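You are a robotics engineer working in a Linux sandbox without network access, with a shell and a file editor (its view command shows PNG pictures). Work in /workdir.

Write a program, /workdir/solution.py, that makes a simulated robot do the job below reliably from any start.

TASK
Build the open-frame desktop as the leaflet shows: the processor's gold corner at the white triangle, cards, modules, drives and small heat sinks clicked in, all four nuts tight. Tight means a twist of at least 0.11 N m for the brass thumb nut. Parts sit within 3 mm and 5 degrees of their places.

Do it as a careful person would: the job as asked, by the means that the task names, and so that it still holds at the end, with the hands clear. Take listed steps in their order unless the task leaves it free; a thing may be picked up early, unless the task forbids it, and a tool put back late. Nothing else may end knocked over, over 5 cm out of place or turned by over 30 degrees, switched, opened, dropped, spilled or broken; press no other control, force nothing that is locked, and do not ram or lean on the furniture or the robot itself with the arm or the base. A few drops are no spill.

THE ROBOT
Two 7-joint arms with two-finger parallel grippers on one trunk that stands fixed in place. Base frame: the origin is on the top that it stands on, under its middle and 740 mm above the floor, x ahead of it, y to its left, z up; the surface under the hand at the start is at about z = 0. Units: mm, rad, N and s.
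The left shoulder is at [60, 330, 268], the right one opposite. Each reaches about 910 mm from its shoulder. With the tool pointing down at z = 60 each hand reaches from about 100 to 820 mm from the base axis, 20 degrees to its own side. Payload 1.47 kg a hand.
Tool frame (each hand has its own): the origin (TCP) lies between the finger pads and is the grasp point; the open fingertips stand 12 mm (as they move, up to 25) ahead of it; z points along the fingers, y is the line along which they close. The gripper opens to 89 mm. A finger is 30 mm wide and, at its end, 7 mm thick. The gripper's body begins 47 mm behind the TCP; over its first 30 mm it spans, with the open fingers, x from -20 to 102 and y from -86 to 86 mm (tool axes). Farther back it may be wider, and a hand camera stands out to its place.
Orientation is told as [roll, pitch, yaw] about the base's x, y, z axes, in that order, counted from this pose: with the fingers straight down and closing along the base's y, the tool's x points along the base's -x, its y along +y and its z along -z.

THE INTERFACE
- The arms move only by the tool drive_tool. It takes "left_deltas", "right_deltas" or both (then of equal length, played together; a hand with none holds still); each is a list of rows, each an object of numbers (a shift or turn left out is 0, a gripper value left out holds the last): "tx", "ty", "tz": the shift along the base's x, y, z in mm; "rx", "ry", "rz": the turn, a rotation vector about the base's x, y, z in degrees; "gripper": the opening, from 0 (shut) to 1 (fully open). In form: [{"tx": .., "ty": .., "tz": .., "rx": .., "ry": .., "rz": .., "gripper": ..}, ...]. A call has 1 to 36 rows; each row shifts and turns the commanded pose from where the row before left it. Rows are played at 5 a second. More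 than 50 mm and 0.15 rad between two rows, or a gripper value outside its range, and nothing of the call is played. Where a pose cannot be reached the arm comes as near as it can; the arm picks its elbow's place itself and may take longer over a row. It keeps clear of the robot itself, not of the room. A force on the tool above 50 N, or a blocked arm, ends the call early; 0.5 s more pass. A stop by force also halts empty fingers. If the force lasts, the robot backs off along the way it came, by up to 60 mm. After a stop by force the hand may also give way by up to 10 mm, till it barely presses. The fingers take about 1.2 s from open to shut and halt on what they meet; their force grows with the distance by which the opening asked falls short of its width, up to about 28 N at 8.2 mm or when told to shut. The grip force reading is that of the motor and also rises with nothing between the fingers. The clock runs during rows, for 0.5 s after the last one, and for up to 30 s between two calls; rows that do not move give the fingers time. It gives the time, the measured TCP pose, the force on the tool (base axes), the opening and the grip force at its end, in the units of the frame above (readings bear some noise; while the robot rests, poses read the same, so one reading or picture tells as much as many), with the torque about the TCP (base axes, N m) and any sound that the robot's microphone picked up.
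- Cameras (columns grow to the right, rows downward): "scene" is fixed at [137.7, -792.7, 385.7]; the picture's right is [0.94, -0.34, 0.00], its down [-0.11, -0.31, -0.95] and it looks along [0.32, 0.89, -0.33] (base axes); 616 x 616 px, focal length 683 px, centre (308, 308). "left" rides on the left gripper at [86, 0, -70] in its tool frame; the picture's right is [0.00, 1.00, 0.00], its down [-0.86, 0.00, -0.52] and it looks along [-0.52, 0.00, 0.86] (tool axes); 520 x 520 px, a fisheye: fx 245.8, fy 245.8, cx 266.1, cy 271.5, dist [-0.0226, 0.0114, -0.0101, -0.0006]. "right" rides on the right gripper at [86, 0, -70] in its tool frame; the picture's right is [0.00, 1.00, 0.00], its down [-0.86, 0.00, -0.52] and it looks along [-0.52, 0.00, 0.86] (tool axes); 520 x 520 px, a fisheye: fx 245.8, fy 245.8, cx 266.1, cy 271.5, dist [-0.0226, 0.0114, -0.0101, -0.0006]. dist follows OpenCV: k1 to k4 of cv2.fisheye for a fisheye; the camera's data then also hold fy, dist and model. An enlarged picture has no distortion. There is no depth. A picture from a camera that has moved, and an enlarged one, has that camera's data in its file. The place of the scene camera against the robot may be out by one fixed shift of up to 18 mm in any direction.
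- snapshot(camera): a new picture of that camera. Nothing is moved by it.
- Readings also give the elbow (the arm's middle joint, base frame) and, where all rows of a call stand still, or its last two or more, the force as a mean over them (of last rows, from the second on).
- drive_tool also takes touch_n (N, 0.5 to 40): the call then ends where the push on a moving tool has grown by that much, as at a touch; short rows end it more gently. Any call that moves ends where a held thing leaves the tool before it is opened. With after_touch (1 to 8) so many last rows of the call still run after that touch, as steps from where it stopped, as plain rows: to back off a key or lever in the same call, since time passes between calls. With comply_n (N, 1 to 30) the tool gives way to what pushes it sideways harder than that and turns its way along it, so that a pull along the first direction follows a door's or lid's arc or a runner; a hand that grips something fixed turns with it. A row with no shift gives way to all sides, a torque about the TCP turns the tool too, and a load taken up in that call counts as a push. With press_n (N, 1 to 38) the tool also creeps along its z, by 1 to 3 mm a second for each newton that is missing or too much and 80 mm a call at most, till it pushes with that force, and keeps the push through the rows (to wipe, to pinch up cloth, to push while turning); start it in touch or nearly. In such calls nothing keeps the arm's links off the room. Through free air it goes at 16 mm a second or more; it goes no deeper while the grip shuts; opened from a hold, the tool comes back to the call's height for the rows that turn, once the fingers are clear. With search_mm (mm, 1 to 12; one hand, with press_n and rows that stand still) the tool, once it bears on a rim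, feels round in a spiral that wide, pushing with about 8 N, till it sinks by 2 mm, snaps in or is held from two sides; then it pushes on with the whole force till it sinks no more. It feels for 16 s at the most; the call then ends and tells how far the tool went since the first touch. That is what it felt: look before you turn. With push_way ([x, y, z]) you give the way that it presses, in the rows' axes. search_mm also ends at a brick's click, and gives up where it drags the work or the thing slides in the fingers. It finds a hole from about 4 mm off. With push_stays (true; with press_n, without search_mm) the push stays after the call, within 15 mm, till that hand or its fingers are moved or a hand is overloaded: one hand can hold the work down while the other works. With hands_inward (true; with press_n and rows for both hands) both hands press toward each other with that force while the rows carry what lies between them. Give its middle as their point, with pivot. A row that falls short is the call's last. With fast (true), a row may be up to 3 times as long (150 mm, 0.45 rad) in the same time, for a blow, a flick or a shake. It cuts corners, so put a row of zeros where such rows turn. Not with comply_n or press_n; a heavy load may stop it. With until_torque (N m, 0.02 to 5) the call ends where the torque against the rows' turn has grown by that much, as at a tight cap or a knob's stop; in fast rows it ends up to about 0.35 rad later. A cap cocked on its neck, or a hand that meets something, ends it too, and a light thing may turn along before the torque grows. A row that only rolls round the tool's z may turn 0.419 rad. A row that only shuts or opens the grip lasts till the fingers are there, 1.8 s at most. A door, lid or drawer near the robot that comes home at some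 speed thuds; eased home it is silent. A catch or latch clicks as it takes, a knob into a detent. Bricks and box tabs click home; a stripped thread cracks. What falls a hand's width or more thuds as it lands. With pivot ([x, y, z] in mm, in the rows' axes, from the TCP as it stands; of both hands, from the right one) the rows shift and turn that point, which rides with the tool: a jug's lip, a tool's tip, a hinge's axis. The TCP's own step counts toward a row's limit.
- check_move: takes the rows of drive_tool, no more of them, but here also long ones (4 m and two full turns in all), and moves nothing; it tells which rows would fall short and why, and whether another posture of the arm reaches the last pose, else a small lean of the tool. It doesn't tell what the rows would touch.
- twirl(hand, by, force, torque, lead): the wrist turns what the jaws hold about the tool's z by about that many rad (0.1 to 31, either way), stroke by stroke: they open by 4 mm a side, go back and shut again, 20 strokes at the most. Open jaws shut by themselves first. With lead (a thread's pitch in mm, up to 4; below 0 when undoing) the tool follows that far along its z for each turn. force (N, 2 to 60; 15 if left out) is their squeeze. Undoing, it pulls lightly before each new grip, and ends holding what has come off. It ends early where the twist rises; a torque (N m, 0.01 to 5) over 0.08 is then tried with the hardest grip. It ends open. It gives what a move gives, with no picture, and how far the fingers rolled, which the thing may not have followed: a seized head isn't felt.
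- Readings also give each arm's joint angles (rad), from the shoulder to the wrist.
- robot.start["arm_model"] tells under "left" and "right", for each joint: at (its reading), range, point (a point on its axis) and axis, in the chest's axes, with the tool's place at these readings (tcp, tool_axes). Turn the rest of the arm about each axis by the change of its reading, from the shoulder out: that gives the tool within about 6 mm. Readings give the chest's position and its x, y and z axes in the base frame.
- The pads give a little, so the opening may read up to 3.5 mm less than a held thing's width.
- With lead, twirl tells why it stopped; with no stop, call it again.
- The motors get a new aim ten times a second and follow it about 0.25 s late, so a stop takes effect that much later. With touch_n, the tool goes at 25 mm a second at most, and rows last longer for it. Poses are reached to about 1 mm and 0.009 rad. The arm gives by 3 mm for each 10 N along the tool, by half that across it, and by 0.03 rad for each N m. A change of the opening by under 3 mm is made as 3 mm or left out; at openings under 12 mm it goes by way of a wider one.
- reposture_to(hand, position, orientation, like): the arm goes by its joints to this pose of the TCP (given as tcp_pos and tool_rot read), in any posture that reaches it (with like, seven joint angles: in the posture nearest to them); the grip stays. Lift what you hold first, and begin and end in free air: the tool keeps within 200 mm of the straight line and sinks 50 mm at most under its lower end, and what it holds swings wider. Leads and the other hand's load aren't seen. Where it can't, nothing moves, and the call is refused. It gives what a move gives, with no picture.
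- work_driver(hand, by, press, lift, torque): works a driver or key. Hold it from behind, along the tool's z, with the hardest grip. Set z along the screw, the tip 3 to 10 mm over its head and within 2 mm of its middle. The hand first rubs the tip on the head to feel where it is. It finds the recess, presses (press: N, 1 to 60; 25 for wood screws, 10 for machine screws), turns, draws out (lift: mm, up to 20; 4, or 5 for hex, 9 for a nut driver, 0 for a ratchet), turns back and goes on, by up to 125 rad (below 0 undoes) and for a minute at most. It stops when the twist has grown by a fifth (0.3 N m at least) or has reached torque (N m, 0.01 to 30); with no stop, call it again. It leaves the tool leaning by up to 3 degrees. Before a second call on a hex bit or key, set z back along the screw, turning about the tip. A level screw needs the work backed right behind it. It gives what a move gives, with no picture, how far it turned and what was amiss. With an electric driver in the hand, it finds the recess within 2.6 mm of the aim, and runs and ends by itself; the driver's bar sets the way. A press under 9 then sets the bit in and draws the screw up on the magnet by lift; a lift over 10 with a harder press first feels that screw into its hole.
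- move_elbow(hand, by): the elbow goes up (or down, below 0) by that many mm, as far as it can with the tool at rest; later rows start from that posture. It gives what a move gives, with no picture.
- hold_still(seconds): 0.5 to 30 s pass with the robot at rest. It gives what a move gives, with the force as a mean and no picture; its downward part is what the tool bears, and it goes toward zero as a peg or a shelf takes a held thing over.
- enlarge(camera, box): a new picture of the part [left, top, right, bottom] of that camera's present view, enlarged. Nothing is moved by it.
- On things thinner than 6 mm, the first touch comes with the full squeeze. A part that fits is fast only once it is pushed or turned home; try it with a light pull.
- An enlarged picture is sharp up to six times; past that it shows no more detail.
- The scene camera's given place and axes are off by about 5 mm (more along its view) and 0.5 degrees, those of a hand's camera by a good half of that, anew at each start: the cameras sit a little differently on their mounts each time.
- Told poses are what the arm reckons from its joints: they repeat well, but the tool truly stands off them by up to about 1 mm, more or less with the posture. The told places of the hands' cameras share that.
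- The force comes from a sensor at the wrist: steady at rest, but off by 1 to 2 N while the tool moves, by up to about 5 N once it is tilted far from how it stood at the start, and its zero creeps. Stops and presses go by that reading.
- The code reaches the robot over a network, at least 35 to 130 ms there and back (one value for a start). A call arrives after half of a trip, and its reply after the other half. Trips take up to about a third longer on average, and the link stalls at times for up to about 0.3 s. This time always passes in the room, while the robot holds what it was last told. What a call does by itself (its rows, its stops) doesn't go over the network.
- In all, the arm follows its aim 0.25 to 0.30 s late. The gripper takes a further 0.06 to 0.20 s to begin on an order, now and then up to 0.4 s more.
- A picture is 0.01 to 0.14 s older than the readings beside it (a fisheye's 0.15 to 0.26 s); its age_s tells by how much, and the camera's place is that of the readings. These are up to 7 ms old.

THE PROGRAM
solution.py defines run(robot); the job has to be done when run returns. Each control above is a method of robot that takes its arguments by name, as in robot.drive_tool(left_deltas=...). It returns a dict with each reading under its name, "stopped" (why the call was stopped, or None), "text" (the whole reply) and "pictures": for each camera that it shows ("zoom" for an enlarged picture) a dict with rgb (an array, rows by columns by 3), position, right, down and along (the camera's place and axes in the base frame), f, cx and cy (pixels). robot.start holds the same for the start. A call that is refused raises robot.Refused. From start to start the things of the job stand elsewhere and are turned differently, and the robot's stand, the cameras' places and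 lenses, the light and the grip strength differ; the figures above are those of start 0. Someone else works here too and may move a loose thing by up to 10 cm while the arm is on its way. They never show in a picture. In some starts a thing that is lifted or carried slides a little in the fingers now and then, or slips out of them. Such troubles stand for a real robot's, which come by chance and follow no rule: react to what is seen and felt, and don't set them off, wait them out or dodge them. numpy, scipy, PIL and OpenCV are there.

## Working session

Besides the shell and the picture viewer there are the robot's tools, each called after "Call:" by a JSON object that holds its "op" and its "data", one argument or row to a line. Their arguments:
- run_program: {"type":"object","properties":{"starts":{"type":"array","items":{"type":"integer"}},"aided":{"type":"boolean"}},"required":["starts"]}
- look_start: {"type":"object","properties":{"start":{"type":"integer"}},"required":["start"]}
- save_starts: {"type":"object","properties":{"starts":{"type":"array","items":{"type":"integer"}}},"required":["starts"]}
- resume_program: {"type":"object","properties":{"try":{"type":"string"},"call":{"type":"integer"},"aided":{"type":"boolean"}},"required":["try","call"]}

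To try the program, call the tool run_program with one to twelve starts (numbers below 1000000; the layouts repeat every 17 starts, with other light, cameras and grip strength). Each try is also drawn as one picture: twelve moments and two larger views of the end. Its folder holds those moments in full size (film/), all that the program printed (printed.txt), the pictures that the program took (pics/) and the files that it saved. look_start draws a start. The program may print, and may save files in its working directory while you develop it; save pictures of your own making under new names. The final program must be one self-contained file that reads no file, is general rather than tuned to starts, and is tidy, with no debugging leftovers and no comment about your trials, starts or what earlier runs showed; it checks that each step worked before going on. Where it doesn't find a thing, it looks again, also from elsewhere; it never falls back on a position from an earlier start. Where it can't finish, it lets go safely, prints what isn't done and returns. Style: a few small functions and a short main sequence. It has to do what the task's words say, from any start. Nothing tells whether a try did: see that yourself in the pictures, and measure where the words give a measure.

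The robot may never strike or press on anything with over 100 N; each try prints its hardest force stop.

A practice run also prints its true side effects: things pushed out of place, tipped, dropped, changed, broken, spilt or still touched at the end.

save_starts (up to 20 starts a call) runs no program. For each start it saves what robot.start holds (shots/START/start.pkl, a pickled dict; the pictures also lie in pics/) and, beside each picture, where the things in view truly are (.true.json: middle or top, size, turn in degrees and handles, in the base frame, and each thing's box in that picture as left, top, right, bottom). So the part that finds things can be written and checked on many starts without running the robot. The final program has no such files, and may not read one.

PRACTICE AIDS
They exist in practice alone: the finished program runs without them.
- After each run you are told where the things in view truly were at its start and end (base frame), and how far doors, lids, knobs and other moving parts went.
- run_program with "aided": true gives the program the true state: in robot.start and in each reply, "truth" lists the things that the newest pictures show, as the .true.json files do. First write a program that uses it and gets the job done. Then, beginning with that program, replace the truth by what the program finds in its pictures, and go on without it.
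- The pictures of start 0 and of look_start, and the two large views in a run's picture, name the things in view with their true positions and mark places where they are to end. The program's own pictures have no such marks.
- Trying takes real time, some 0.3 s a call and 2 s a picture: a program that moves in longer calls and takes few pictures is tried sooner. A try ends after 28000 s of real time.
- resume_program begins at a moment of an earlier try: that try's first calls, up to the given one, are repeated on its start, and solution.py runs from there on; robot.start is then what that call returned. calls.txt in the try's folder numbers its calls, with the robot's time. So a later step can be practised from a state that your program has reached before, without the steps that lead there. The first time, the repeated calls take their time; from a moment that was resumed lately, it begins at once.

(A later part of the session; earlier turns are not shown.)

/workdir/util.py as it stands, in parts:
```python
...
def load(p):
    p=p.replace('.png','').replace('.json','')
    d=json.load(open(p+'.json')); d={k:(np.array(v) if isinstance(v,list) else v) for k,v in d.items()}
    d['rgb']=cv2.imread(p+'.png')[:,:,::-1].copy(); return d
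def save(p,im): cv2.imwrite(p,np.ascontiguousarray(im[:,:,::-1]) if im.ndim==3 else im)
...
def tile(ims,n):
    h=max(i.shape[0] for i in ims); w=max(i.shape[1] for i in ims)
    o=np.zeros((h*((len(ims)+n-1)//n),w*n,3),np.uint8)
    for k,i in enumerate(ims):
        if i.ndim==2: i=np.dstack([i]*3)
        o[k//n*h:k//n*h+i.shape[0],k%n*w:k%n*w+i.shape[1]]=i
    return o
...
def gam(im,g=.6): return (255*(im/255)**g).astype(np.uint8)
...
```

```bash
cd /workdir; cat src/e_robot.py exp.py
```

```text
POSTURES = [(0, 0), (0.6, 0), (-0.6, 0), (0, 1.5), (0, -1.5), (1.1, 0), (-1.1, 0)]  # elbow swivel, wrist twist
NO_BOXES = Boxes.of([])


class Arm(Kinematics):
    """One arm: its readings, its hand camera and its moves."""

    def __init__(self, robot, side, bench):
        super().__init__(robot.start, side)
        self.robot, self.side, self.bench = robot, side, bench
        self.lens = View(robot.start["pictures"][side]).lens
        self.mount = np.eye(4)  # the camera's true pose in its told one
        self.load = NO_BOXES  # what the hand carries, in its axes
        self.other = None
        self.read(robot.start)
        self.aim = self.here

    def read(self, reply):
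        self.reply = reply
        self.joints, self.gap = np.array(reply[self.side + "_joint angles"]), reply[self.side + "_finger_gap"]
        turn = Rotation.from_euler("xyz", reply[self.side + "_tool_rot"]).as_rotvec()
        self.here = pose(reply[self.side + "_tcp_pos"], turn) @ TOOL_DOWN
        self.force = np.array(reply[self.side + "_contact_force"])

    def call(self, control, **arguments):
        try:
            reply = getattr(self.robot, control)(**arguments)
        except self.robot.Refused as refusal:
            raise Trouble(f"{control} was refused: {refusal}") from None
        self.read(reply)
        self.other.read(reply)
        if reply["stopped"]:
            self.aim = self.here
        return reply

    def boxes(self):
        return self.link_boxes(self.joints) + (hand_boxes(self.gap) + self.load).at(self.here)

    def room_for(self, joints, hand, scene):
        """The clearance of the arm, and of a hand on it, from the scene and from the arm itself."""
        links, hand = self.link_boxes(joints), hand.at(self.tool(joints))
        upper, fore = links[:5], links[10:]
        return np.minimum.reduce([links[2:].clearance(scene) - 8, hand.clearance(scene),
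                                  (hand + fore).clearance(upper) - 8, hand.clearance(links[5:10]) - 8])

    def postures(self, tools, hand, scene, margin):
        """For each tool pose the first posture that reaches it with room to spare, and whether there is one."""
        joints, found = np.zeros((len(tools), 7)), np.zeros(len(tools), bool)
        for swivel, twist in POSTURES:
            left = np.flatnonzero(~found)
            if len(left):
                joints[left], reached = self.solve(tools[left], self.guess(tools[left], swivel, twist), swivel)
                left = left[reached]
            if len(left):
                found[left] = self.room_for(joints[left], hand, scene) >= margin
        return joints, found

    def route(self, goal, scene):
        """Postures by way of which the arm gets to the goal without touching anything."""
        hand = hand_boxes(self.gap) + self.load
        ends = np.array([self.joints, goal])
        margin = min(20, self.room_for(ends, hand, scene).min() - 1.5)

        def free(a, b):
            steps = np.linspace(a, b, 2 + int(np.abs(b - a).max() / 0.04))
            return self.room_for(steps, hand, scene).min() >= margin

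        def detours(end, spread):
            shifts = np.array([(0, 0, 0), (0, 0, 50), (0, 0, 110), (0, 0, 190)] * 3, float)
            shifts[4:] += RNG.normal(0, spread, (8, 3))
            vias, reached = self.solve(pose(shifts) @ self.tool(end), end, rounds=10)
            return [end] + [via for via in vias[1:][reached[1:]] if free(end, via)]

        if free(*ends):
            return [goal]
        for spread in (40, 80, 120, 120):
            pairs = itertools.product(detours(ends[0], spread), detours(ends[1], spread))
            for a, b in sorted(pairs, key=lambda vias: np.abs(np.diff([ends[0], *vias, goal], axis=0)).sum())[1:50]:
                if free(a, b):
                    return [via for via in (a, b) if np.abs(via - ends).max(1).min() > 1e-6] + [goal]
        raise Trouble(f"no free way for the {self.side} arm")

    def travel(self, goal, scene):
        if np.abs(goal - self.joints).max() < 0.004:
            return
        for joints in self.route(goal, scene):
            tool = self.tool(joints)
            turn = Rotation.from_matrix((tool @ inv(TOOL_DOWN))[:3, :3]).as_euler("xyz")
            reply = self.call("reposture_to", hand=self.side, position=tool[:3, 3].tolist(),
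                              orientation=turn.tolist(), like=joints.tolist())
            if reply["stopped"]:
                raise Trouble(reply["stopped"])
            self.aim = tool

    def drive(self, rows, **options):
        return self.call("drive_tool", **{self.side + "_deltas": rows}, **options)

    def slide(self, goal, speed=150, **options):
        """Takes the tool along a straight line."""
        step = step_between(self.aim, goal)
        count = int(np.clip(np.ceil(max(np.linalg.norm(step[:3]) * 5 / speed, np.linalg.norm(step[3:]) / 0.12)), 1, 36))
        row = dict(zip(("tx", "ty", "tz", "rx", "ry", "rz"), (np.r_[step[:3], step[3:] / DEG] / count).tolist()))
        self.aim = goal
        return self.drive([row] * count, **options)

    def open_to(self, gap):
        return self.drive([{"gripper": float(np.clip(gap / OPEN, 0, 1))}])

    def look_at(self, points):
        """An enlarged picture that holds the points."""
        pixels = pixels_of(self.lens, placed(inv(self.here @ CAMERA_IN_TOOL @ self.mount), points))
        middle, half = (pixels.max(0) + pixels.min(0)) / 2, np.clip(np.ptp(pixels, axis=0).max() / 2, 42, 170)
        box = np.r_[middle - half, middle + half].clip(20, 500)
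        return View(self.robot.enlarge(camera=self.side, box=box.tolist())["pictures"]["zoom"], self.mount)

    def settle(self):
        self.call("hold_still", seconds=0.5)

    def viewpoint(self, target, distance, scene, unlike=(), heading=None):
        """A posture from which the camera sees the target from above, if possible from a new side."""
        count = 160
        lean, bearing = 40 * DEG * RNG.random(count), 2 * np.pi * RNG.random(count)
        sights = pose(turn=lean[:, None] * np.c_[np.cos(bearing), np.sin(bearing), np.zeros(count)])
        yaw = 2 * np.pi * RNG.random(count) if heading is None else heading + RNG.normal(0, 0.2, count)
        cameras = pose(target) @ sights @ backed(downward(np.zeros(3), yaw), distance) @ pose(turn=np.pi / 2 * Z)
        tools = cameras @ pose(turn=-16 * DEG * X) @ inv(CAMERA_IN_TOOL)
        joints, found = self.postures(tools, hand_boxes(self.gap) + self.load, scene, 20)
        ray = Boxes.of([(0, 0, 0, 0, 60, distance - 70, 12)]).at(cameras)
        found &= np.minimum(ray.clearance(scene), ray.clearance(self.link_boxes(joints)) - 15) > 0
        cost = 2 * lean + 0.3 * np.abs(joints - self.joints).max(1) + np.abs(joints[:, 2]) / 2
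        for view in unlike:
            cost += 4 * np.maximum(0, 0.55 - np.arccos(unit(target - view.camera[:3, 3]) @ cameras[:, :3, 2].T * 0.9999))
        if not found.any():
            raise Trouble(f"the {self.side} camera has no view of {np.round(target)}")
        return joints[np.argmin(np.where(found, cost, np.inf))]
import pickle,time
def run(robot):
    t0=time.time()
    L,R=Arm(robot,'left',None),Arm(robot,'right',None); L.other,R.other=R,L
    v=View(robot.start['pictures']['left'])
    xs,ys=np.meshgrid(np.arange(350,680,5.),np.arange(420,800,1.),indexing='ij'); c=v.colours_at(np.stack([xs,ys,0*xs],-1))+5
    prof=np.percentile(np.log(c[...,2]/c[...,0]),70,axis=0); wall=ys[0,np.argmax(prof[:-6]-prof[6:])]+3
    room=Boxes.of([(-400,900,wall-8,wall+300,0,1200),(680,900,-900,900,0,1200),(520,900,-900,900,0,270),(150,900,-900,900,-200,115),(-200,900,-900,900,-200,30)]+TRUNK)
    D=dict(wall=wall,survey=[],cal=[],close={},truth={})
    def note(tr):
        for t in tr: D['truth'][(t['name'],tuple(t['centre']))]=t
    note(robot.start['truth'])
    def park(a):
        a.travel(np.array([0 if a is L else -0.5,-1,0,2.5,0,1.64,a.joints[6]]),room+a.other.boxes())
    def shot(a,target,dist,half,**k):
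        sc=room+a.other.boxes()
        q=a.viewpoint(np.array(target,float)+[0,0,0],dist,room[np.r_[0,1,5,6,7]]+Boxes.of([(560,900,-900,900,0,100),(620,900,-900,900,0,200)])+a.other.boxes(),**k)
        a.travel(q,sc); a.settle(); dq=np.abs(a.joints-q).max()
        pts=np.array(target)+half*np.array([[1,0,0],[-1,0,0],[0,1,0],[0,-1,0],[.7,.7,0],[.7,-.7,0],[-.7,.7,0],[-.7,-.7,0]])
        pixels = pixels_of(a.lens, placed(inv(a.here @ CAMERA_IN_TOOL), pts))
        middle, h = (pixels.max(0) + pixels.min(0)) / 2, np.clip(np.ptp(pixels, axis=0).max() / 2, 42, 170)
        r=robot.enlarge(camera=a.side, box=np.r_[middle - h, middle + h].clip(20, 500).tolist()); note(r['truth'])
        w=View(r['pictures']['zoom']); return w,(a.side,r['pictures']['zoom'],a.joints.copy(),a.here.copy())
    fr=[t for t in robot.start['truth'] if t['name']=='computer frame'][0]; F=pose([*fr['centre'][:2],20],fr['yaw']*DEG*Z); mid=placed(F,np.array([-45.,0,0]))
    for a in (L,R):
        park(a.other)
        tg=[(480,wall-110),(270,wall-110),(450,wall-330),(200,130)] if a is L else [(450,30),(480,-250),(300,-300),(170,-170),(250,-30)]
        for t in tg:
            try: D['survey'].append(shot(a,[*t,0],400,175)[1])
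            except Trouble as e: print(t,e)
        b=np.arctan2(*(mid-a.foot)[1::-1])
        for h in (50,135,225,310):
            try: D['cal'].append(shot(a,mid,280,135,heading=b+h*DEG)[1])
            except Trouble as e: print('cal',e)
        for k,t in list(D['truth'].items()):
            if t['name']=='computer frame' or 'orange' in t['name'] or 'teal' in t['name'] or (t['centre'][1]>100)!=(a is L): continue
            seen=[]
            for i in range(2):
                try:
                    w,rec=shot(a,t['centre'],270,max(t['size'])*.6+15,unlike=seen); seen.append(w); D['close'].setdefault(k,[]).append(rec)
                except Trouble as e: print(k,e)
    pickle.dump(D,open('log.pkl','wb')); print('real',time.time()-t0)
```

Call:
{"op": "run_program", "data": {
  "starts": [5,11,12,13,14,15,16],
  "aided": true
}}

```text
start 5: the program ran to its end; ended at 168 s after 143 calls; force stops 0; side effects: none; picture: runs/011_start5/film.png
truly, at the start (base frame, mm): computer frame middle [296.0, 230.0, 40.0], turned -87.0 degrees; processor middle [447.0, -81.0, 20.0], turned -87.0 degrees; processor cooler middle [336.0, -149.0, 13.0], turned -86.0 degrees; cooler fan middle [133.0, -199.0, 8.0], turned 121.0 degrees; network card middle [470.0, 630.0, 44.0], turned -90.0 degrees; graphics card middle [454.0, 583.0, 44.0], turned -90.0 degrees; memory stick middle [455.0, 535.0, 26.0], turned -90.0 degrees; memory stick middle [455.0, 491.0, 26.0], turned -90.0 degrees; teal disk drive middle [540.0, -208.0, 61.0], turned -87.0 degrees; orange disk drive middle [495.0, -210.0, 61.0], turned -87.0 degrees; purple disk drive middle [450.0, -213.0, 61.0], turned -87.0 degrees; power module middle [576.0, -150.0, 10.0],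 turned 43.0 degrees; flash module middle [522.0, -86.0, 30.0], turned -87.0 degrees; coin cell middle [519.0, -42.0, 18.0], turned -87.0 degrees; chipset heat sink middle [249.0, -253.0, 7.0], turned 57.0 degrees; regulator heat sink middle [369.0, -252.0, 8.0], turned -147.0 degrees
truly, at the end (base frame, mm): computer frame middle [296.0, 230.0, 40.0], turned -87.0 degrees; processor middle [447.0, -81.0, 20.0], turned -87.0 degrees; processor cooler middle [336.0, -149.0, 13.0], turned -86.0 degrees; cooler fan middle [133.0, -199.0, 8.0], turned 121.0 degrees; network card middle [470.0, 630.0, 44.0], turned -90.0 degrees; graphics card middle [454.0, 583.0, 44.0], turned -90.0 degrees; memory stick middle [455.0, 535.0, 26.0], turned -90.0 degrees; memory stick middle [455.0, 491.0, 26.0], turned -90.0 degrees; teal disk drive middle [540.0, -208.0, 61.0], turned -87.0 degrees; orange disk drive middle [495.0, -210.0, 61.0], turned -87.0 degrees; purple disk drive middle [450.0, -213.0, 61.0], turned -87.0 degrees; power module middle [576.0, -150.0, 10.0], turned 43.0 degrees; flash module middle [522.0, -86.0, 30.0], turned -87.0 degrees; coin cell middle [519.0, -42.0, 18.0], turned -87.0 degrees; chipset heat sink middle [249.0, -253.0, 7.0], turned 57.0 degrees; regulator heat sink middle [369.0, -252.0, 8.0], turned -147.0 degrees
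real 143.35509061813354

start 11: the program ran to its end; ended at 160 s after 135 calls; force stops 0; side effects: none; picture: runs/011_start11/film.png
truly, at the start (base frame, mm): computer frame middle [304.0, 192.0, 40.0], turned -87.0 degrees; processor middle [462.0, -116.0, 20.0], turned -111.0 degrees; processor cooler middle [96.0, -193.0, 13.0], turned 101.0 degrees; cooler fan middle [288.0, -96.0, 8.0], turned -54.0 degrees; network card middle [354.0, 571.0, 13.0], turned 22.0 degrees; graphics card middle [261.0, 520.0, 44.0], turned -95.0 degrees; memory stick middle [258.0, 472.0, 26.0], turned -95.0 degrees; memory stick middle [254.0, 429.0, 26.0], turned -95.0 degrees; teal disk drive middle [495.0, -270.0, 61.0], turned -111.0 degrees; orange disk drive middle [453.0, -254.0, 61.0], turned -111.0 degrees; purple disk drive middle [411.0, -238.0, 61.0], turned -111.0 degrees; power module middle [508.0, -192.0, 29.0], turned -111.0 degrees; flash module middle [529.0, -152.0, 30.0], turned -111.0 degrees; coin cell middle [544.0, -110.0, 18.0], turned -111.0 degrees; chipset heat sink middle [136.0, -268.0, 7.0], turned -62.0 degrees; regulator heat sink middle [323.0, -267.0, 11.0], turned -71.0 degrees
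truly, at the end (base frame, mm): computer frame middle [304.0, 192.0, 40.0], turned -87.0 degrees; processor middle [462.0, -116.0, 20.0], turned -111.0 degrees; processor cooler middle [96.0, -193.0, 13.0], turned 101.0 degrees; cooler fan middle [288.0, -96.0, 8.0], turned -54.0 degrees; network card middle [354.0, 571.0, 13.0], turned 22.0 degrees; graphics card middle [261.0, 520.0, 44.0], turned -95.0 degrees; memory stick middle [258.0, 472.0, 26.0], turned -95.0 degrees; memory stick middle [254.0, 429.0, 26.0], turned -95.0 degrees; teal disk drive middle [495.0, -270.0, 61.0], turned -111.0 degrees; orange disk drive middle [453.0, -254.0, 61.0], turned -111.0 degrees; purple disk drive middle [411.0, -238.0, 61.0], turned -111.0 degrees; power module middle [508.0, -192.0, 29.0], turned -111.0 degrees; flash module middle [529.0, -152.0, 30.0], turned -111.0 degrees; coin cell middle [544.0, -110.0, 18.0], turned -111.0 degrees; chipset heat sink middle [136.0, -268.0, 7.0], turned -62.0 degrees; regulator heat sink middle [323.0, -267.0, 11.0], turned -71.0 degrees
real 137.34958124160767

start 12: the program ran to its end; ended at 151 s after 129 calls; force stops 0; side effects: none; picture: runs/011_start12/film.png
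truly, at the start (base frame, mm): computer frame middle [292.0, 115.0, 40.0], turned 10.0 degrees; processor middle [437.0, -163.0, 20.0], turned -94.0 degrees; processor cooler middle [598.0, -244.0, 13.0], turned 3.0 degrees; cooler fan middle [292.0, -227.0, 8.0], turned 85.0 degrees; network card middle [527.0, 490.0, 8.0], turned -73.0 degrees; graphics card middle [252.0, 418.0, 44.0], turned -97.0 degrees; memory stick middle [248.0, 371.0, 26.0], turned -97.0 degrees; memory stick middle [243.0, 327.0, 26.0], turned -97.0 degrees; teal disk drive middle [513.0, -300.0, 61.0], turned -94.0 degrees; orange disk drive middle [468.0, -298.0, 61.0], turned -94.0 degrees; purple disk drive middle [423.0, -295.0, 61.0], turned -94.0 degrees; power module middle [503.0, -223.0, 29.0], turned -94.0 degrees; flash module middle [511.0, -178.0, 30.0], turned -94.0 degrees; coin cell middle [513.0, -133.0, 18.0], turned -94.0 degrees; chipset heat sink middle [146.0, -277.0, 7.0], turned -148.0 degrees; regulator heat sink middle [364.0, -256.0, 11.0], turned -74.0 degrees
truly, at the end (base frame, mm): computer frame middle [292.0, 115.0, 40.0], turned 10.0 degrees; processor middle [436.0, -163.0, 20.0], turned -94.0 degrees; processor cooler middle [598.0, -244.0, 13.0], turned 3.0 degrees; cooler fan middle [292.0, -227.0, 8.0], turned 85.0 degrees; network card middle [527.0, 490.0, 8.0], turned -73.0 degrees; graphics card middle [252.0, 418.0, 44.0], turned -97.0 degrees; memory stick middle [248.0, 371.0, 26.0], turned -97.0 degrees; memory stick middle [243.0, 327.0, 26.0], turned -97.0 degrees; teal disk drive middle [513.0, -300.0, 61.0], turned -94.0 degrees; orange disk drive middle [468.0, -297.0, 61.0], turned -94.0 degrees; purple disk drive middle [423.0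, -295.0, 61.0], turned -94.0 degrees; power module middle [503.0, -222.0, 29.0], turned -94.0 degrees; flash module middle [511.0, -178.0, 30.0], turned -94.0 degrees; coin cell middle [512.0, -133.0, 18.0], turned -94.0 degrees; chipset heat sink middle [146.0, -277.0, 7.0], turned -148.0 degrees; regulator heat sink middle [364.0, -256.0, 11.0], turned -74.0 degrees
('processor cooler', (598.0, -244.0, 13.0)) the right camera has no view of [ 598. -244.   13.]
('processor cooler', (598.0, -244.0, 13.0)) the right camera has no view of [ 598. -244.   13.]
real 131.7636649608612

start 13: the program ran to its end; ended at 159 s after 136 calls; force stops 0; side effects: none; picture: runs/011_start13/film.png
truly, at the start (base frame, mm): computer frame middle [310.0, 138.0, 40.0], turned 86.0 degrees; processor middle [451.0, -178.0, 20.0], turned -78.0 degrees; processor cooler middle [176.0, -115.0, 13.0], turned 41.0 degrees; cooler fan middle [330.0, -200.0, 8.0], turned -95.0 degrees; network card middle [393.0, 555.0, 11.0], turned 90.0 degrees; graphics card middle [343.0, 457.0, 44.0], turned -90.0 degrees; memory stick middle [345.0, 409.0, 26.0], turned -90.0 degrees; memory stick middle [345.0, 365.0, 26.0], turned -90.0 degrees; teal disk drive middle [561.0, -290.0, 61.0], turned -78.0 degrees; orange disk drive middle [517.0, -299.0, 61.0], turned -78.0 degrees; purple disk drive middle [473.0, -308.0, 61.0], turned -78.0 degrees; power module middle [579.0, -197.0, 9.0], turned 12.0 degrees; flash module middle [526.0, -173.0, 30.0], turned -78.0 degrees; coin cell middle [516.0, -129.0, 18.0], turned -78.0 degrees; chipset heat sink middle [152.0, -294.0, 7.0], turned -36.0 degrees; regulator heat sink middle [217.0, -319.0, 8.0], turned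 96.0 degrees
truly, at the end (base frame, mm): computer frame middle [310.0, 138.0, 40.0], turned 86.0 degrees; processor middle [451.0, -178.0, 20.0], turned -78.0 degrees; processor cooler middle [176.0, -115.0, 13.0], turned 41.0 degrees; cooler fan middle [330.0, -200.0, 8.0], turned -95.0 degrees; network card middle [393.0, 555.0, 11.0], turned 90.0 degrees; graphics card middle [343.0, 457.0, 44.0], turned -90.0 degrees; memory stick middle [345.0, 409.0, 26.0], turned -90.0 degrees; memory stick middle [345.0, 365.0, 26.0], turned -90.0 degrees; teal disk drive middle [561.0, -290.0, 61.0], turned -78.0 degrees; orange disk drive middle [517.0, -299.0, 61.0], turned -78.0 degrees; purple disk drive middle [473.0, -308.0, 61.0], turned -78.0 degrees; power module middle [579.0, -197.0, 9.0], turned 12.0 degrees; flash module middle [526.0, -173.0, 30.0], turned -78.0 degrees; coin cell middle [516.0, -129.0, 18.0], turned -78.0 degrees; chipset heat sink middle [152.0, -294.0, 7.0], turned -36.0 degrees; regulator heat sink middle [217.0, -319.0, 8.0], turned 96.0 degrees
real 137.75371956825256

start 14: the program ran to its end; ended at 152 s after 133 calls; force stops 0; side effects: none; picture: runs/011_start14/film.png
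truly, at the start (base frame, mm): computer frame middle [338.0, 96.0, 40.0], turned -91.0 degrees; processor middle [380.0, -195.0, 20.0], turned -90.0 degrees; processor cooler middle [107.0, 20.0, 13.0], turned -168.0 degrees; cooler fan middle [157.0, -201.0, 8.0], turned -57.0 degrees; network card middle [367.0, 457.0, 12.0], turned 1.0 degrees; graphics card middle [274.0, 408.0, 44.0], turned -89.0 degrees; memory stick middle [277.0, 360.0, 26.0], turned -89.0 degrees; memory stick middle [278.0, 316.0, 26.0], turned -89.0 degrees; teal disk drive middle [465.0, -327.0, 61.0], turned -90.0 degrees; orange disk drive middle [420.0, -327.0, 61.0], turned -90.0 degrees; purple disk drive middle [375.0, -327.0, 61.0], turned -90.0 degrees; power module middle [540.0, -201.0, 7.0], turned 141.0 degrees; flash module middle [455.0, -205.0, 30.0], turned -90.0 degrees; coin cell middle [454.0, -160.0, 18.0], turned -90.0 degrees; chipset heat sink middle [191.0, -323.0, 7.0], turned -119.0 degrees; regulator heat sink middle [287.0, -362.0, 8.0], turned -59.0 degrees
truly, at the end (base frame, mm): computer frame middle [338.0, 96.0, 40.0], turned -91.0 degrees; processor middle [380.0, -195.0, 20.0], turned -90.0 degrees; processor cooler middle [107.0, 20.0, 13.0], turned -168.0 degrees; cooler fan middle [157.0, -201.0, 8.0], turned -57.0 degrees; network card middle [367.0, 457.0, 12.0], turned 1.0 degrees; graphics card middle [274.0, 408.0, 44.0], turned -89.0 degrees; memory stick middle [277.0, 360.0, 26.0], turned -89.0 degrees; memory stick middle [278.0, 316.0, 26.0], turned -89.0 degrees; teal disk drive middle [465.0, -327.0, 61.0], turned -90.0 degrees; orange disk drive middle [420.0, -327.0, 61.0], turned -90.0 degrees; purple disk drive middle [375.0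, -327.0, 61.0], turned -90.0 degrees; power module middle [540.0, -201.0, 7.0], turned 141.0 degrees; flash module middle [455.0, -205.0, 30.0], turned -90.0 degrees; coin cell middle [454.0, -160.0, 18.0], turned -90.0 degrees; chipset heat sink middle [191.0, -323.0, 7.0], turned -119.0 degrees; regulator heat sink middle [287.0, -362.0, 8.0], turned -59.0 degrees
real 130.19345879554749

start 15: the program ran to its end; ended at 158 s after 136 calls; force stops 0; side effects: none; picture: runs/011_start15/film.png
truly, at the start (base frame, mm): computer frame middle [370.0, 135.0, 40.0], turned -88.0 degrees; processor middle [483.0, -163.0, 20.0], turned -95.0 degrees; processor cooler middle [317.0, -106.0, 13.0], turned 41.0 degrees; cooler fan middle [171.0, -306.0, 8.0], turned -108.0 degrees; network card middle [398.0, 512.0, 40.0], turned 178.0 degrees; graphics card middle [463.0, 465.0, 11.0], turned -5.0 degrees; memory stick middle [337.0, 413.0, 26.0], turned -95.0 degrees; memory stick middle [333.0, 369.0, 26.0], turned -95.0 degrees; teal disk drive middle [556.0, -302.0, 61.0], turned -95.0 degrees; orange disk drive middle [511.0, -298.0, 61.0], turned -95.0 degrees; purple disk drive middle [466.0, -294.0, 61.0], turned -95.0 degrees; power module middle [548.0, -224.0, 29.0], turned -95.0 degrees; flash module middle [557.0, -180.0, 30.0], turned -95.0 degrees; coin cell middle [560.0, -135.0, 18.0], turned -95.0 degrees; chipset heat sink middle [277.0, -308.0, 7.0], turned 75.0 degrees; regulator heat sink middle [354.0, -294.0, 8.0], turned -61.0 degrees
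truly, at the end (base frame, mm): computer frame middle [370.0, 135.0, 40.0], turned -88.0 degrees; processor middle [483.0, -163.0, 20.0], turned -95.0 degrees; processor cooler middle [317.0, -106.0, 13.0], turned 41.0 degrees; cooler fan middle [171.0, -306.0, 8.0], turned -108.0 degrees; network card middle [398.0, 512.0, 40.0], turned 178.0 degrees; graphics card middle [463.0, 465.0, 11.0], turned -5.0 degrees; memory stick middle [337.0, 413.0, 26.0], turned -95.0 degrees; memory stick middle [333.0, 369.0, 26.0], turned -95.0 degrees; teal disk drive middle [556.0, -302.0, 61.0], turned -95.0 degrees; orange disk drive middle [511.0, -298.0, 61.0], turned -95.0 degrees; purple disk drive middle [466.0, -294.0, 61.0], turned -95.0 degrees; power module middle [548.0, -224.0, 29.0], turned -95.0 degrees; flash module middle [557.0, -180.0, 30.0], turned -95.0 degrees; coin cell middle [560.0, -135.0, 18.0], turned -95.0 degrees; chipset heat sink middle [277.0, -308.0, 7.0], turned 75.0 degrees; regulator heat sink middle [354.0, -294.0, 8.0], turned -61.0 degrees
real 135.80790281295776

start 16: the program ran to its end; ended at 152 s after 137 calls; force stops 0; side effects: none; picture: runs/011_start16/film.png
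truly, at the start (base frame, mm): computer frame middle [386.0, 144.0, 40.0], turned -90.0 degrees; processor middle [445.0, -160.0, 20.0], turned -92.0 degrees; processor cooler middle [313.0, -99.0, 13.0], turned 176.0 degrees; cooler fan middle [317.0, -205.0, 8.0], turned -65.0 degrees; network card middle [362.0, 547.0, 8.0], turned -57.0 degrees; graphics card middle [526.0, 479.0, 8.0], turned -117.0 degrees; memory stick middle [345.0, 409.0, 26.0], turned -90.0 degrees; memory stick middle [345.0, 365.0, 26.0], turned -90.0 degrees; teal disk drive middle [525.0, -295.0, 61.0], turned -92.0 degrees; orange disk drive middle [480.0, -293.0, 61.0], turned -92.0 degrees; purple disk drive middle [435.0, -292.0, 61.0], turned -92.0 degrees; power module middle [513.0, -218.0, 29.0], turned -92.0 degrees; flash module middle [519.0, -173.0, 30.0], turned -92.0 degrees; coin cell middle [520.0, -128.0, 18.0], turned -92.0 degrees; chipset heat sink middle [213.0, -175.0, 7.0], turned -137.0 degrees; regulator heat sink middle [271.0, -341.0, 8.0], turned 124.0 degrees
truly, at the end (base frame, mm): computer frame middle [386.0, 144.0, 40.0], turned -90.0 degrees; processor middle [445.0, -160.0, 20.0], turned -92.0 degrees; processor cooler middle [313.0, -99.0, 13.0], turned 176.0 degrees; cooler fan middle [317.0, -205.0, 8.0], turned -65.0 degrees; network card middle [362.0, 547.0, 8.0], turned -57.0 degrees; graphics card middle [526.0, 479.0, 8.0], turned -117.0 degrees; memory stick middle [345.0, 409.0, 26.0], turned -90.0 degrees; memory stick middle [345.0, 365.0, 26.0], turned -90.0 degrees; teal disk drive middle [525.0, -295.0, 61.0], turned -92.0 degrees; orange disk drive middle [480.0, -293.0, 61.0], turned -92.0 degrees; purple disk drive middle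 [435.0, -292.0, 61.0], turned -92.0 degrees; power module middle [513.0, -218.0, 29.0], turned -92.0 degrees; flash module middle [519.0, -173.0, 30.0], turned -92.0 degrees; coin cell middle [520.0, -128.0, 18.0], turned -92.0 degrees; chipset heat sink middle [213.0, -175.0, 7.0], turned -137.0 degrees; regulator heat sink middle [271.0, -341.0, 8.0], turned 124.0 degrees
real 130.49467277526855
```

```bash
cd /workdir; for s in 5 11 12 13 14 15 16; do mv runs/011_start$s/log.pkl data/s$s.pkl; done; ls -la data; cat > t.py <<'E'
import pickle,numpy as np
from util import *
D=pickle.load(open('runs/006_start0/log.pkl','rb'))
print({k:len(v) for k,v in D.items()})
D=pickle.load(open('data/s0.pkl','rb'))
print([ (k,len(v)) for k,v in D['close'].items()])
save('v/a.png',tile([c[1]['rgb'] for c in D['cal']][:6],3))
E
python3 t.py; ls start0/pics shots/0 shots/0/pics
```

```text
total 580432
drwxr-xr-x  2 agent agent     4096 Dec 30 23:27 .
drwxr-xr-x 10 agent agent     4096 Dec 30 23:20 ..
-rw-r--r--  1 agent agent 34911560 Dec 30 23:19 s0.pkl
-rw-r--r--  1 agent agent 34911356 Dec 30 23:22 s1.pkl
-rw-r--r--  1 agent agent 34911356 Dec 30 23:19 s10.pkl
-rw-r--r--  1 agent agent 34911356 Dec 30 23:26 s11.pkl
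-rw-r--r--  1 agent agent 33288502 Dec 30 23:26 s12.pkl
-rw-r--r--  1 agent agent 34911356 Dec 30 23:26 s13.pkl
-rw-r--r--  1 agent agent 34911356 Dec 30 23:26 s14.pkl
-rw-r--r--  1 agent agent 34911356 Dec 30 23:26 s15.pkl
-rw-r--r--  1 agent agent 34911356 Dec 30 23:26 s16.pkl
-rw-r--r--  1 agent agent 34911356 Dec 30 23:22 s2.pkl
-rw-r--r--  1 agent agent 34911356 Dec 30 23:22 s3.pkl
-rw-r--r--  1 agent agent 36535202 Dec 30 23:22 s4.pkl
-rw-r--r--  1 agent agent 34911356 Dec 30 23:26 s5.pkl
-rw-r--r--  1 agent agent 34911356 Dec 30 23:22 s6.pkl
-rw-r--r--  1 agent agent 34911356 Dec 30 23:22 s7.pkl
-rw-r--r--  1 agent agent 36535202 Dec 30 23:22 s8.pkl
-rw-r--r--  1 agent agent 34099544 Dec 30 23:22 s9.pkl
{'chipset heat sink': 4, 'regulator heat sink': 4, 'processor': 5, 'power module': 5, 'flash module': 5, 'coin cell': 5, 'purple disk drive': 4, 'cooler fan': 3, 'network card': 6, 'graphics card': 6, 'memory stick': 6, 'processor cooler': 3}
[(('network card', (368.0, 556.0, 11.0)), 2), (('graphics card', (343.0, 457.0, 44.0)), 2), (('memory stick', (345.0, 409.0, 26.0)), 2), (('memory stick', (345.0, 365.0, 26.0)), 2), (('processor', (445.0, -188.0, 20.0)), 2), (('processor cooler', (129.0, 39.0, 13.0)), 2), (('cooler fan', (125.0, -197.0, 8.0)), 2), (('purple disk drive', (427.0, -319.0, 61.0)), 2), (('power module', (561.0, -247.0, 11.0)), 2), (('flash module', (519.0, -205.0, 30.0)), 2), (('coin cell', (522.0, -161.0, 18.0)), 2), (('chipset heat sink', (302.0, -256.0, 7.0)), 2), (('regulator heat sink', (346.0, -322.0, 8.0)), 2)]
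shots/0:
pics
start.pkl

shots/0/pics:
000_left.json
000_left.png
000_left.true.json
000_right.json
000_right.png
000_right.true.json
000_scene.json
000_scene.png
000_scene.true.json

start0/pics:
000_left.json
000_left.png
000_right.json
000_right.png
000_scene.json
000_scene.png
```

View /workdir/start0/pics/000_scene.png

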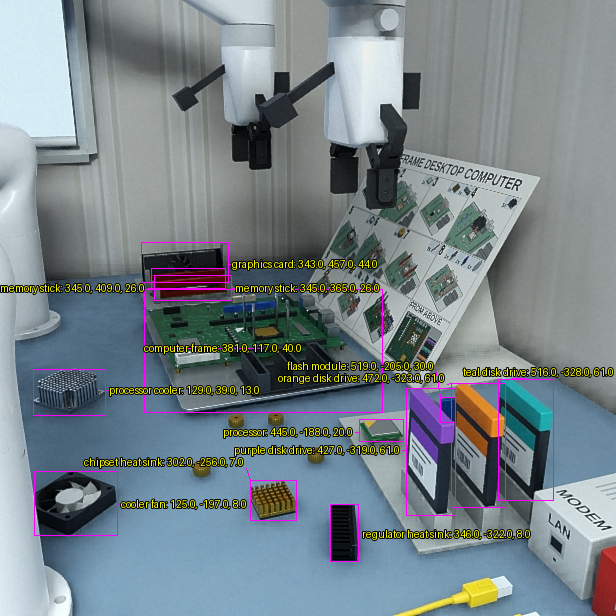

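View /workdir/v/a.png

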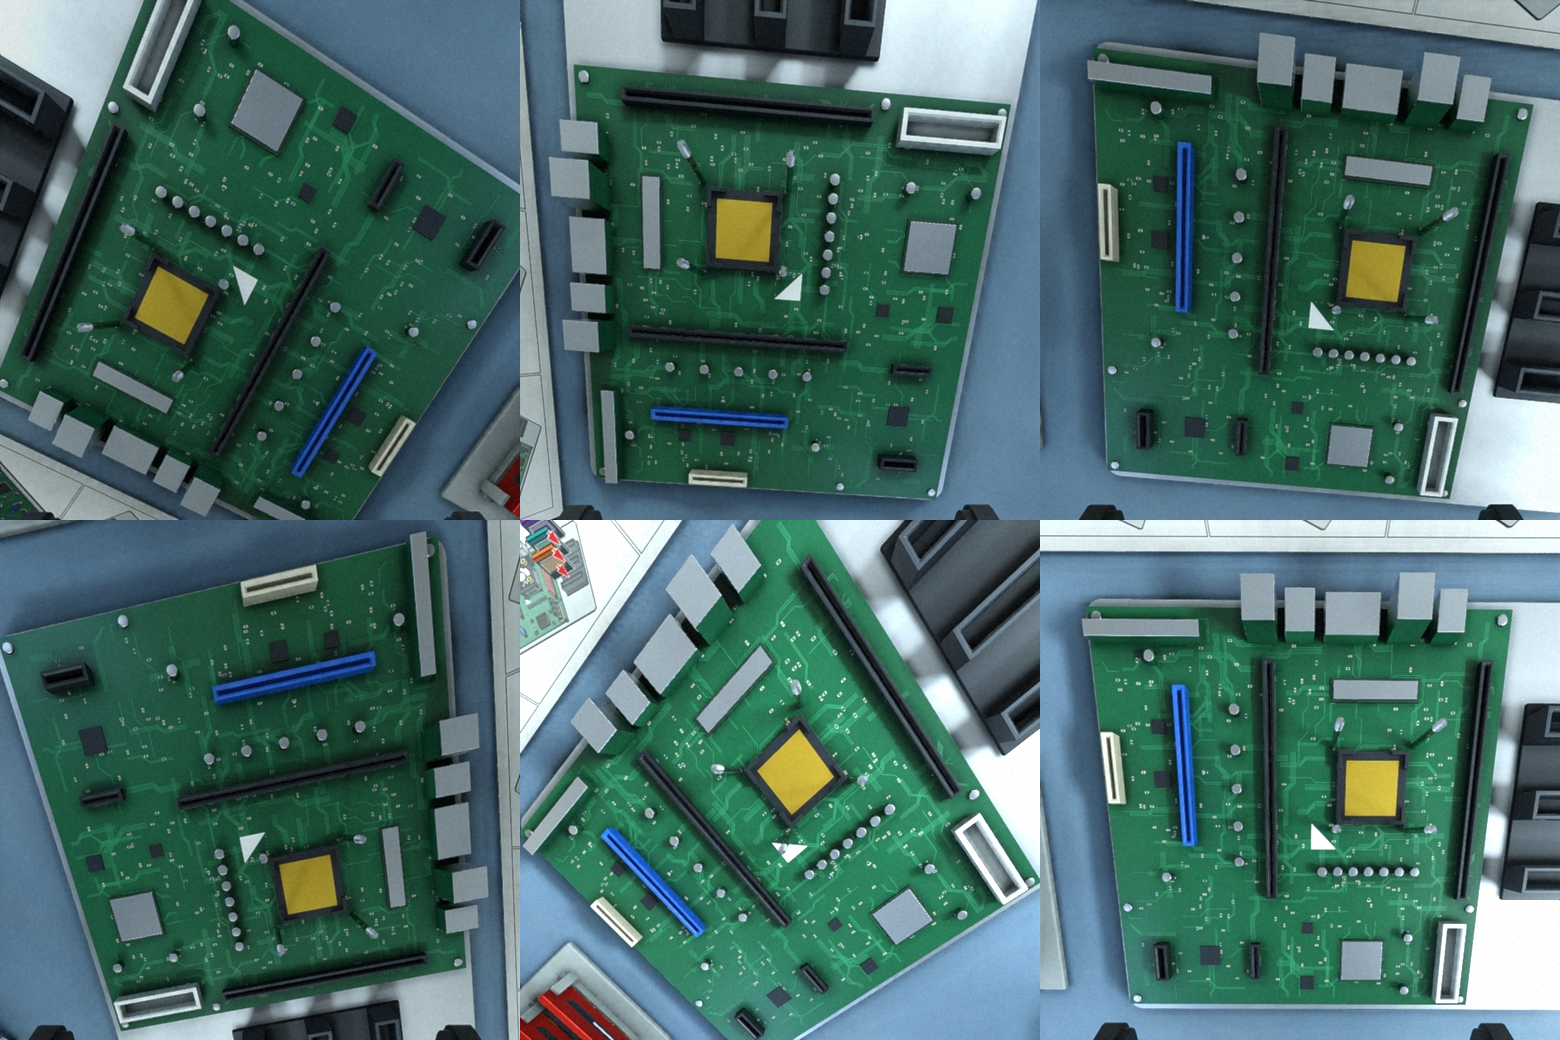

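```bash
cd /workdir; cat > t.py <<'E'
import pickle,numpy as np,cv2
from util import *
ims=[]
for s in range(17):
    D=pickle.load(open(f'data/s{s}.pkl','rb'))
    for k in (0,-4):
        im=cv2.resize(D['survey'][k][1]['rgb'],(260,260),interpolation=cv2.INTER_AREA); cv2.putText(im,str(s),(3,15),0,.5,(255,255,0)); ims.append(im)
save('v/a.png',tile(ims[:30],6))
E
python3 t.py
```

```text
(no output)
```

View /workdir/v/a.png

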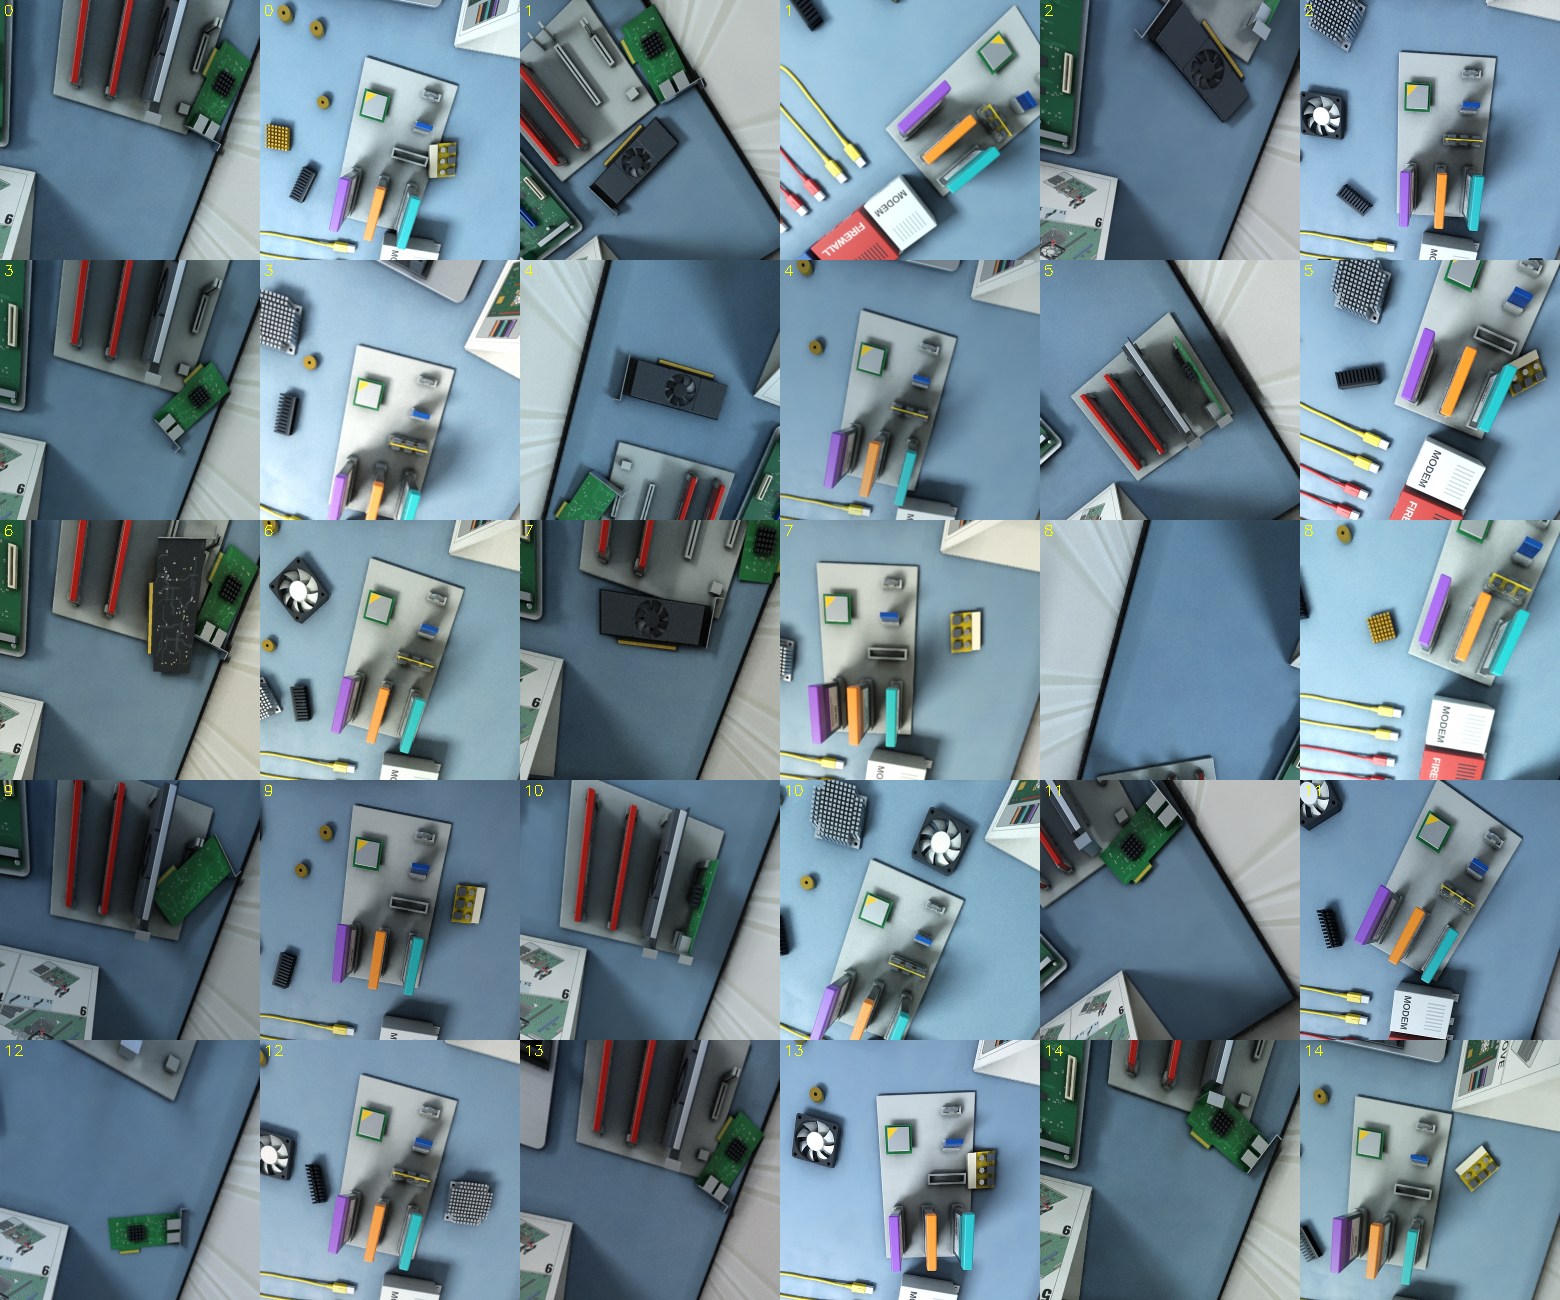

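```bash
cd /workdir; cat > t.py <<'E'
import pickle,numpy as np,cv2
from util import *
D=pickle.load(open('runs/006_start0/log.pkl','rb'))
def T(l): return [gam(D[n][i]['rgb'],.7) for n,i in l]
save('v/a.png',tile(T([('network card',i) for i in range(6)]+[('graphics card',i) for i in (1,2,3)]),3))
save('v/b.png',tile(T([('power module',i) for i in (0,1,2)]+[('flash module',i) for i in (1,2)]+[('coin cell',i) for i in (1,2)]+[('processor',i) for i in (0,1)]),3))
E
python3 t.py
```

```text
(no output)
```

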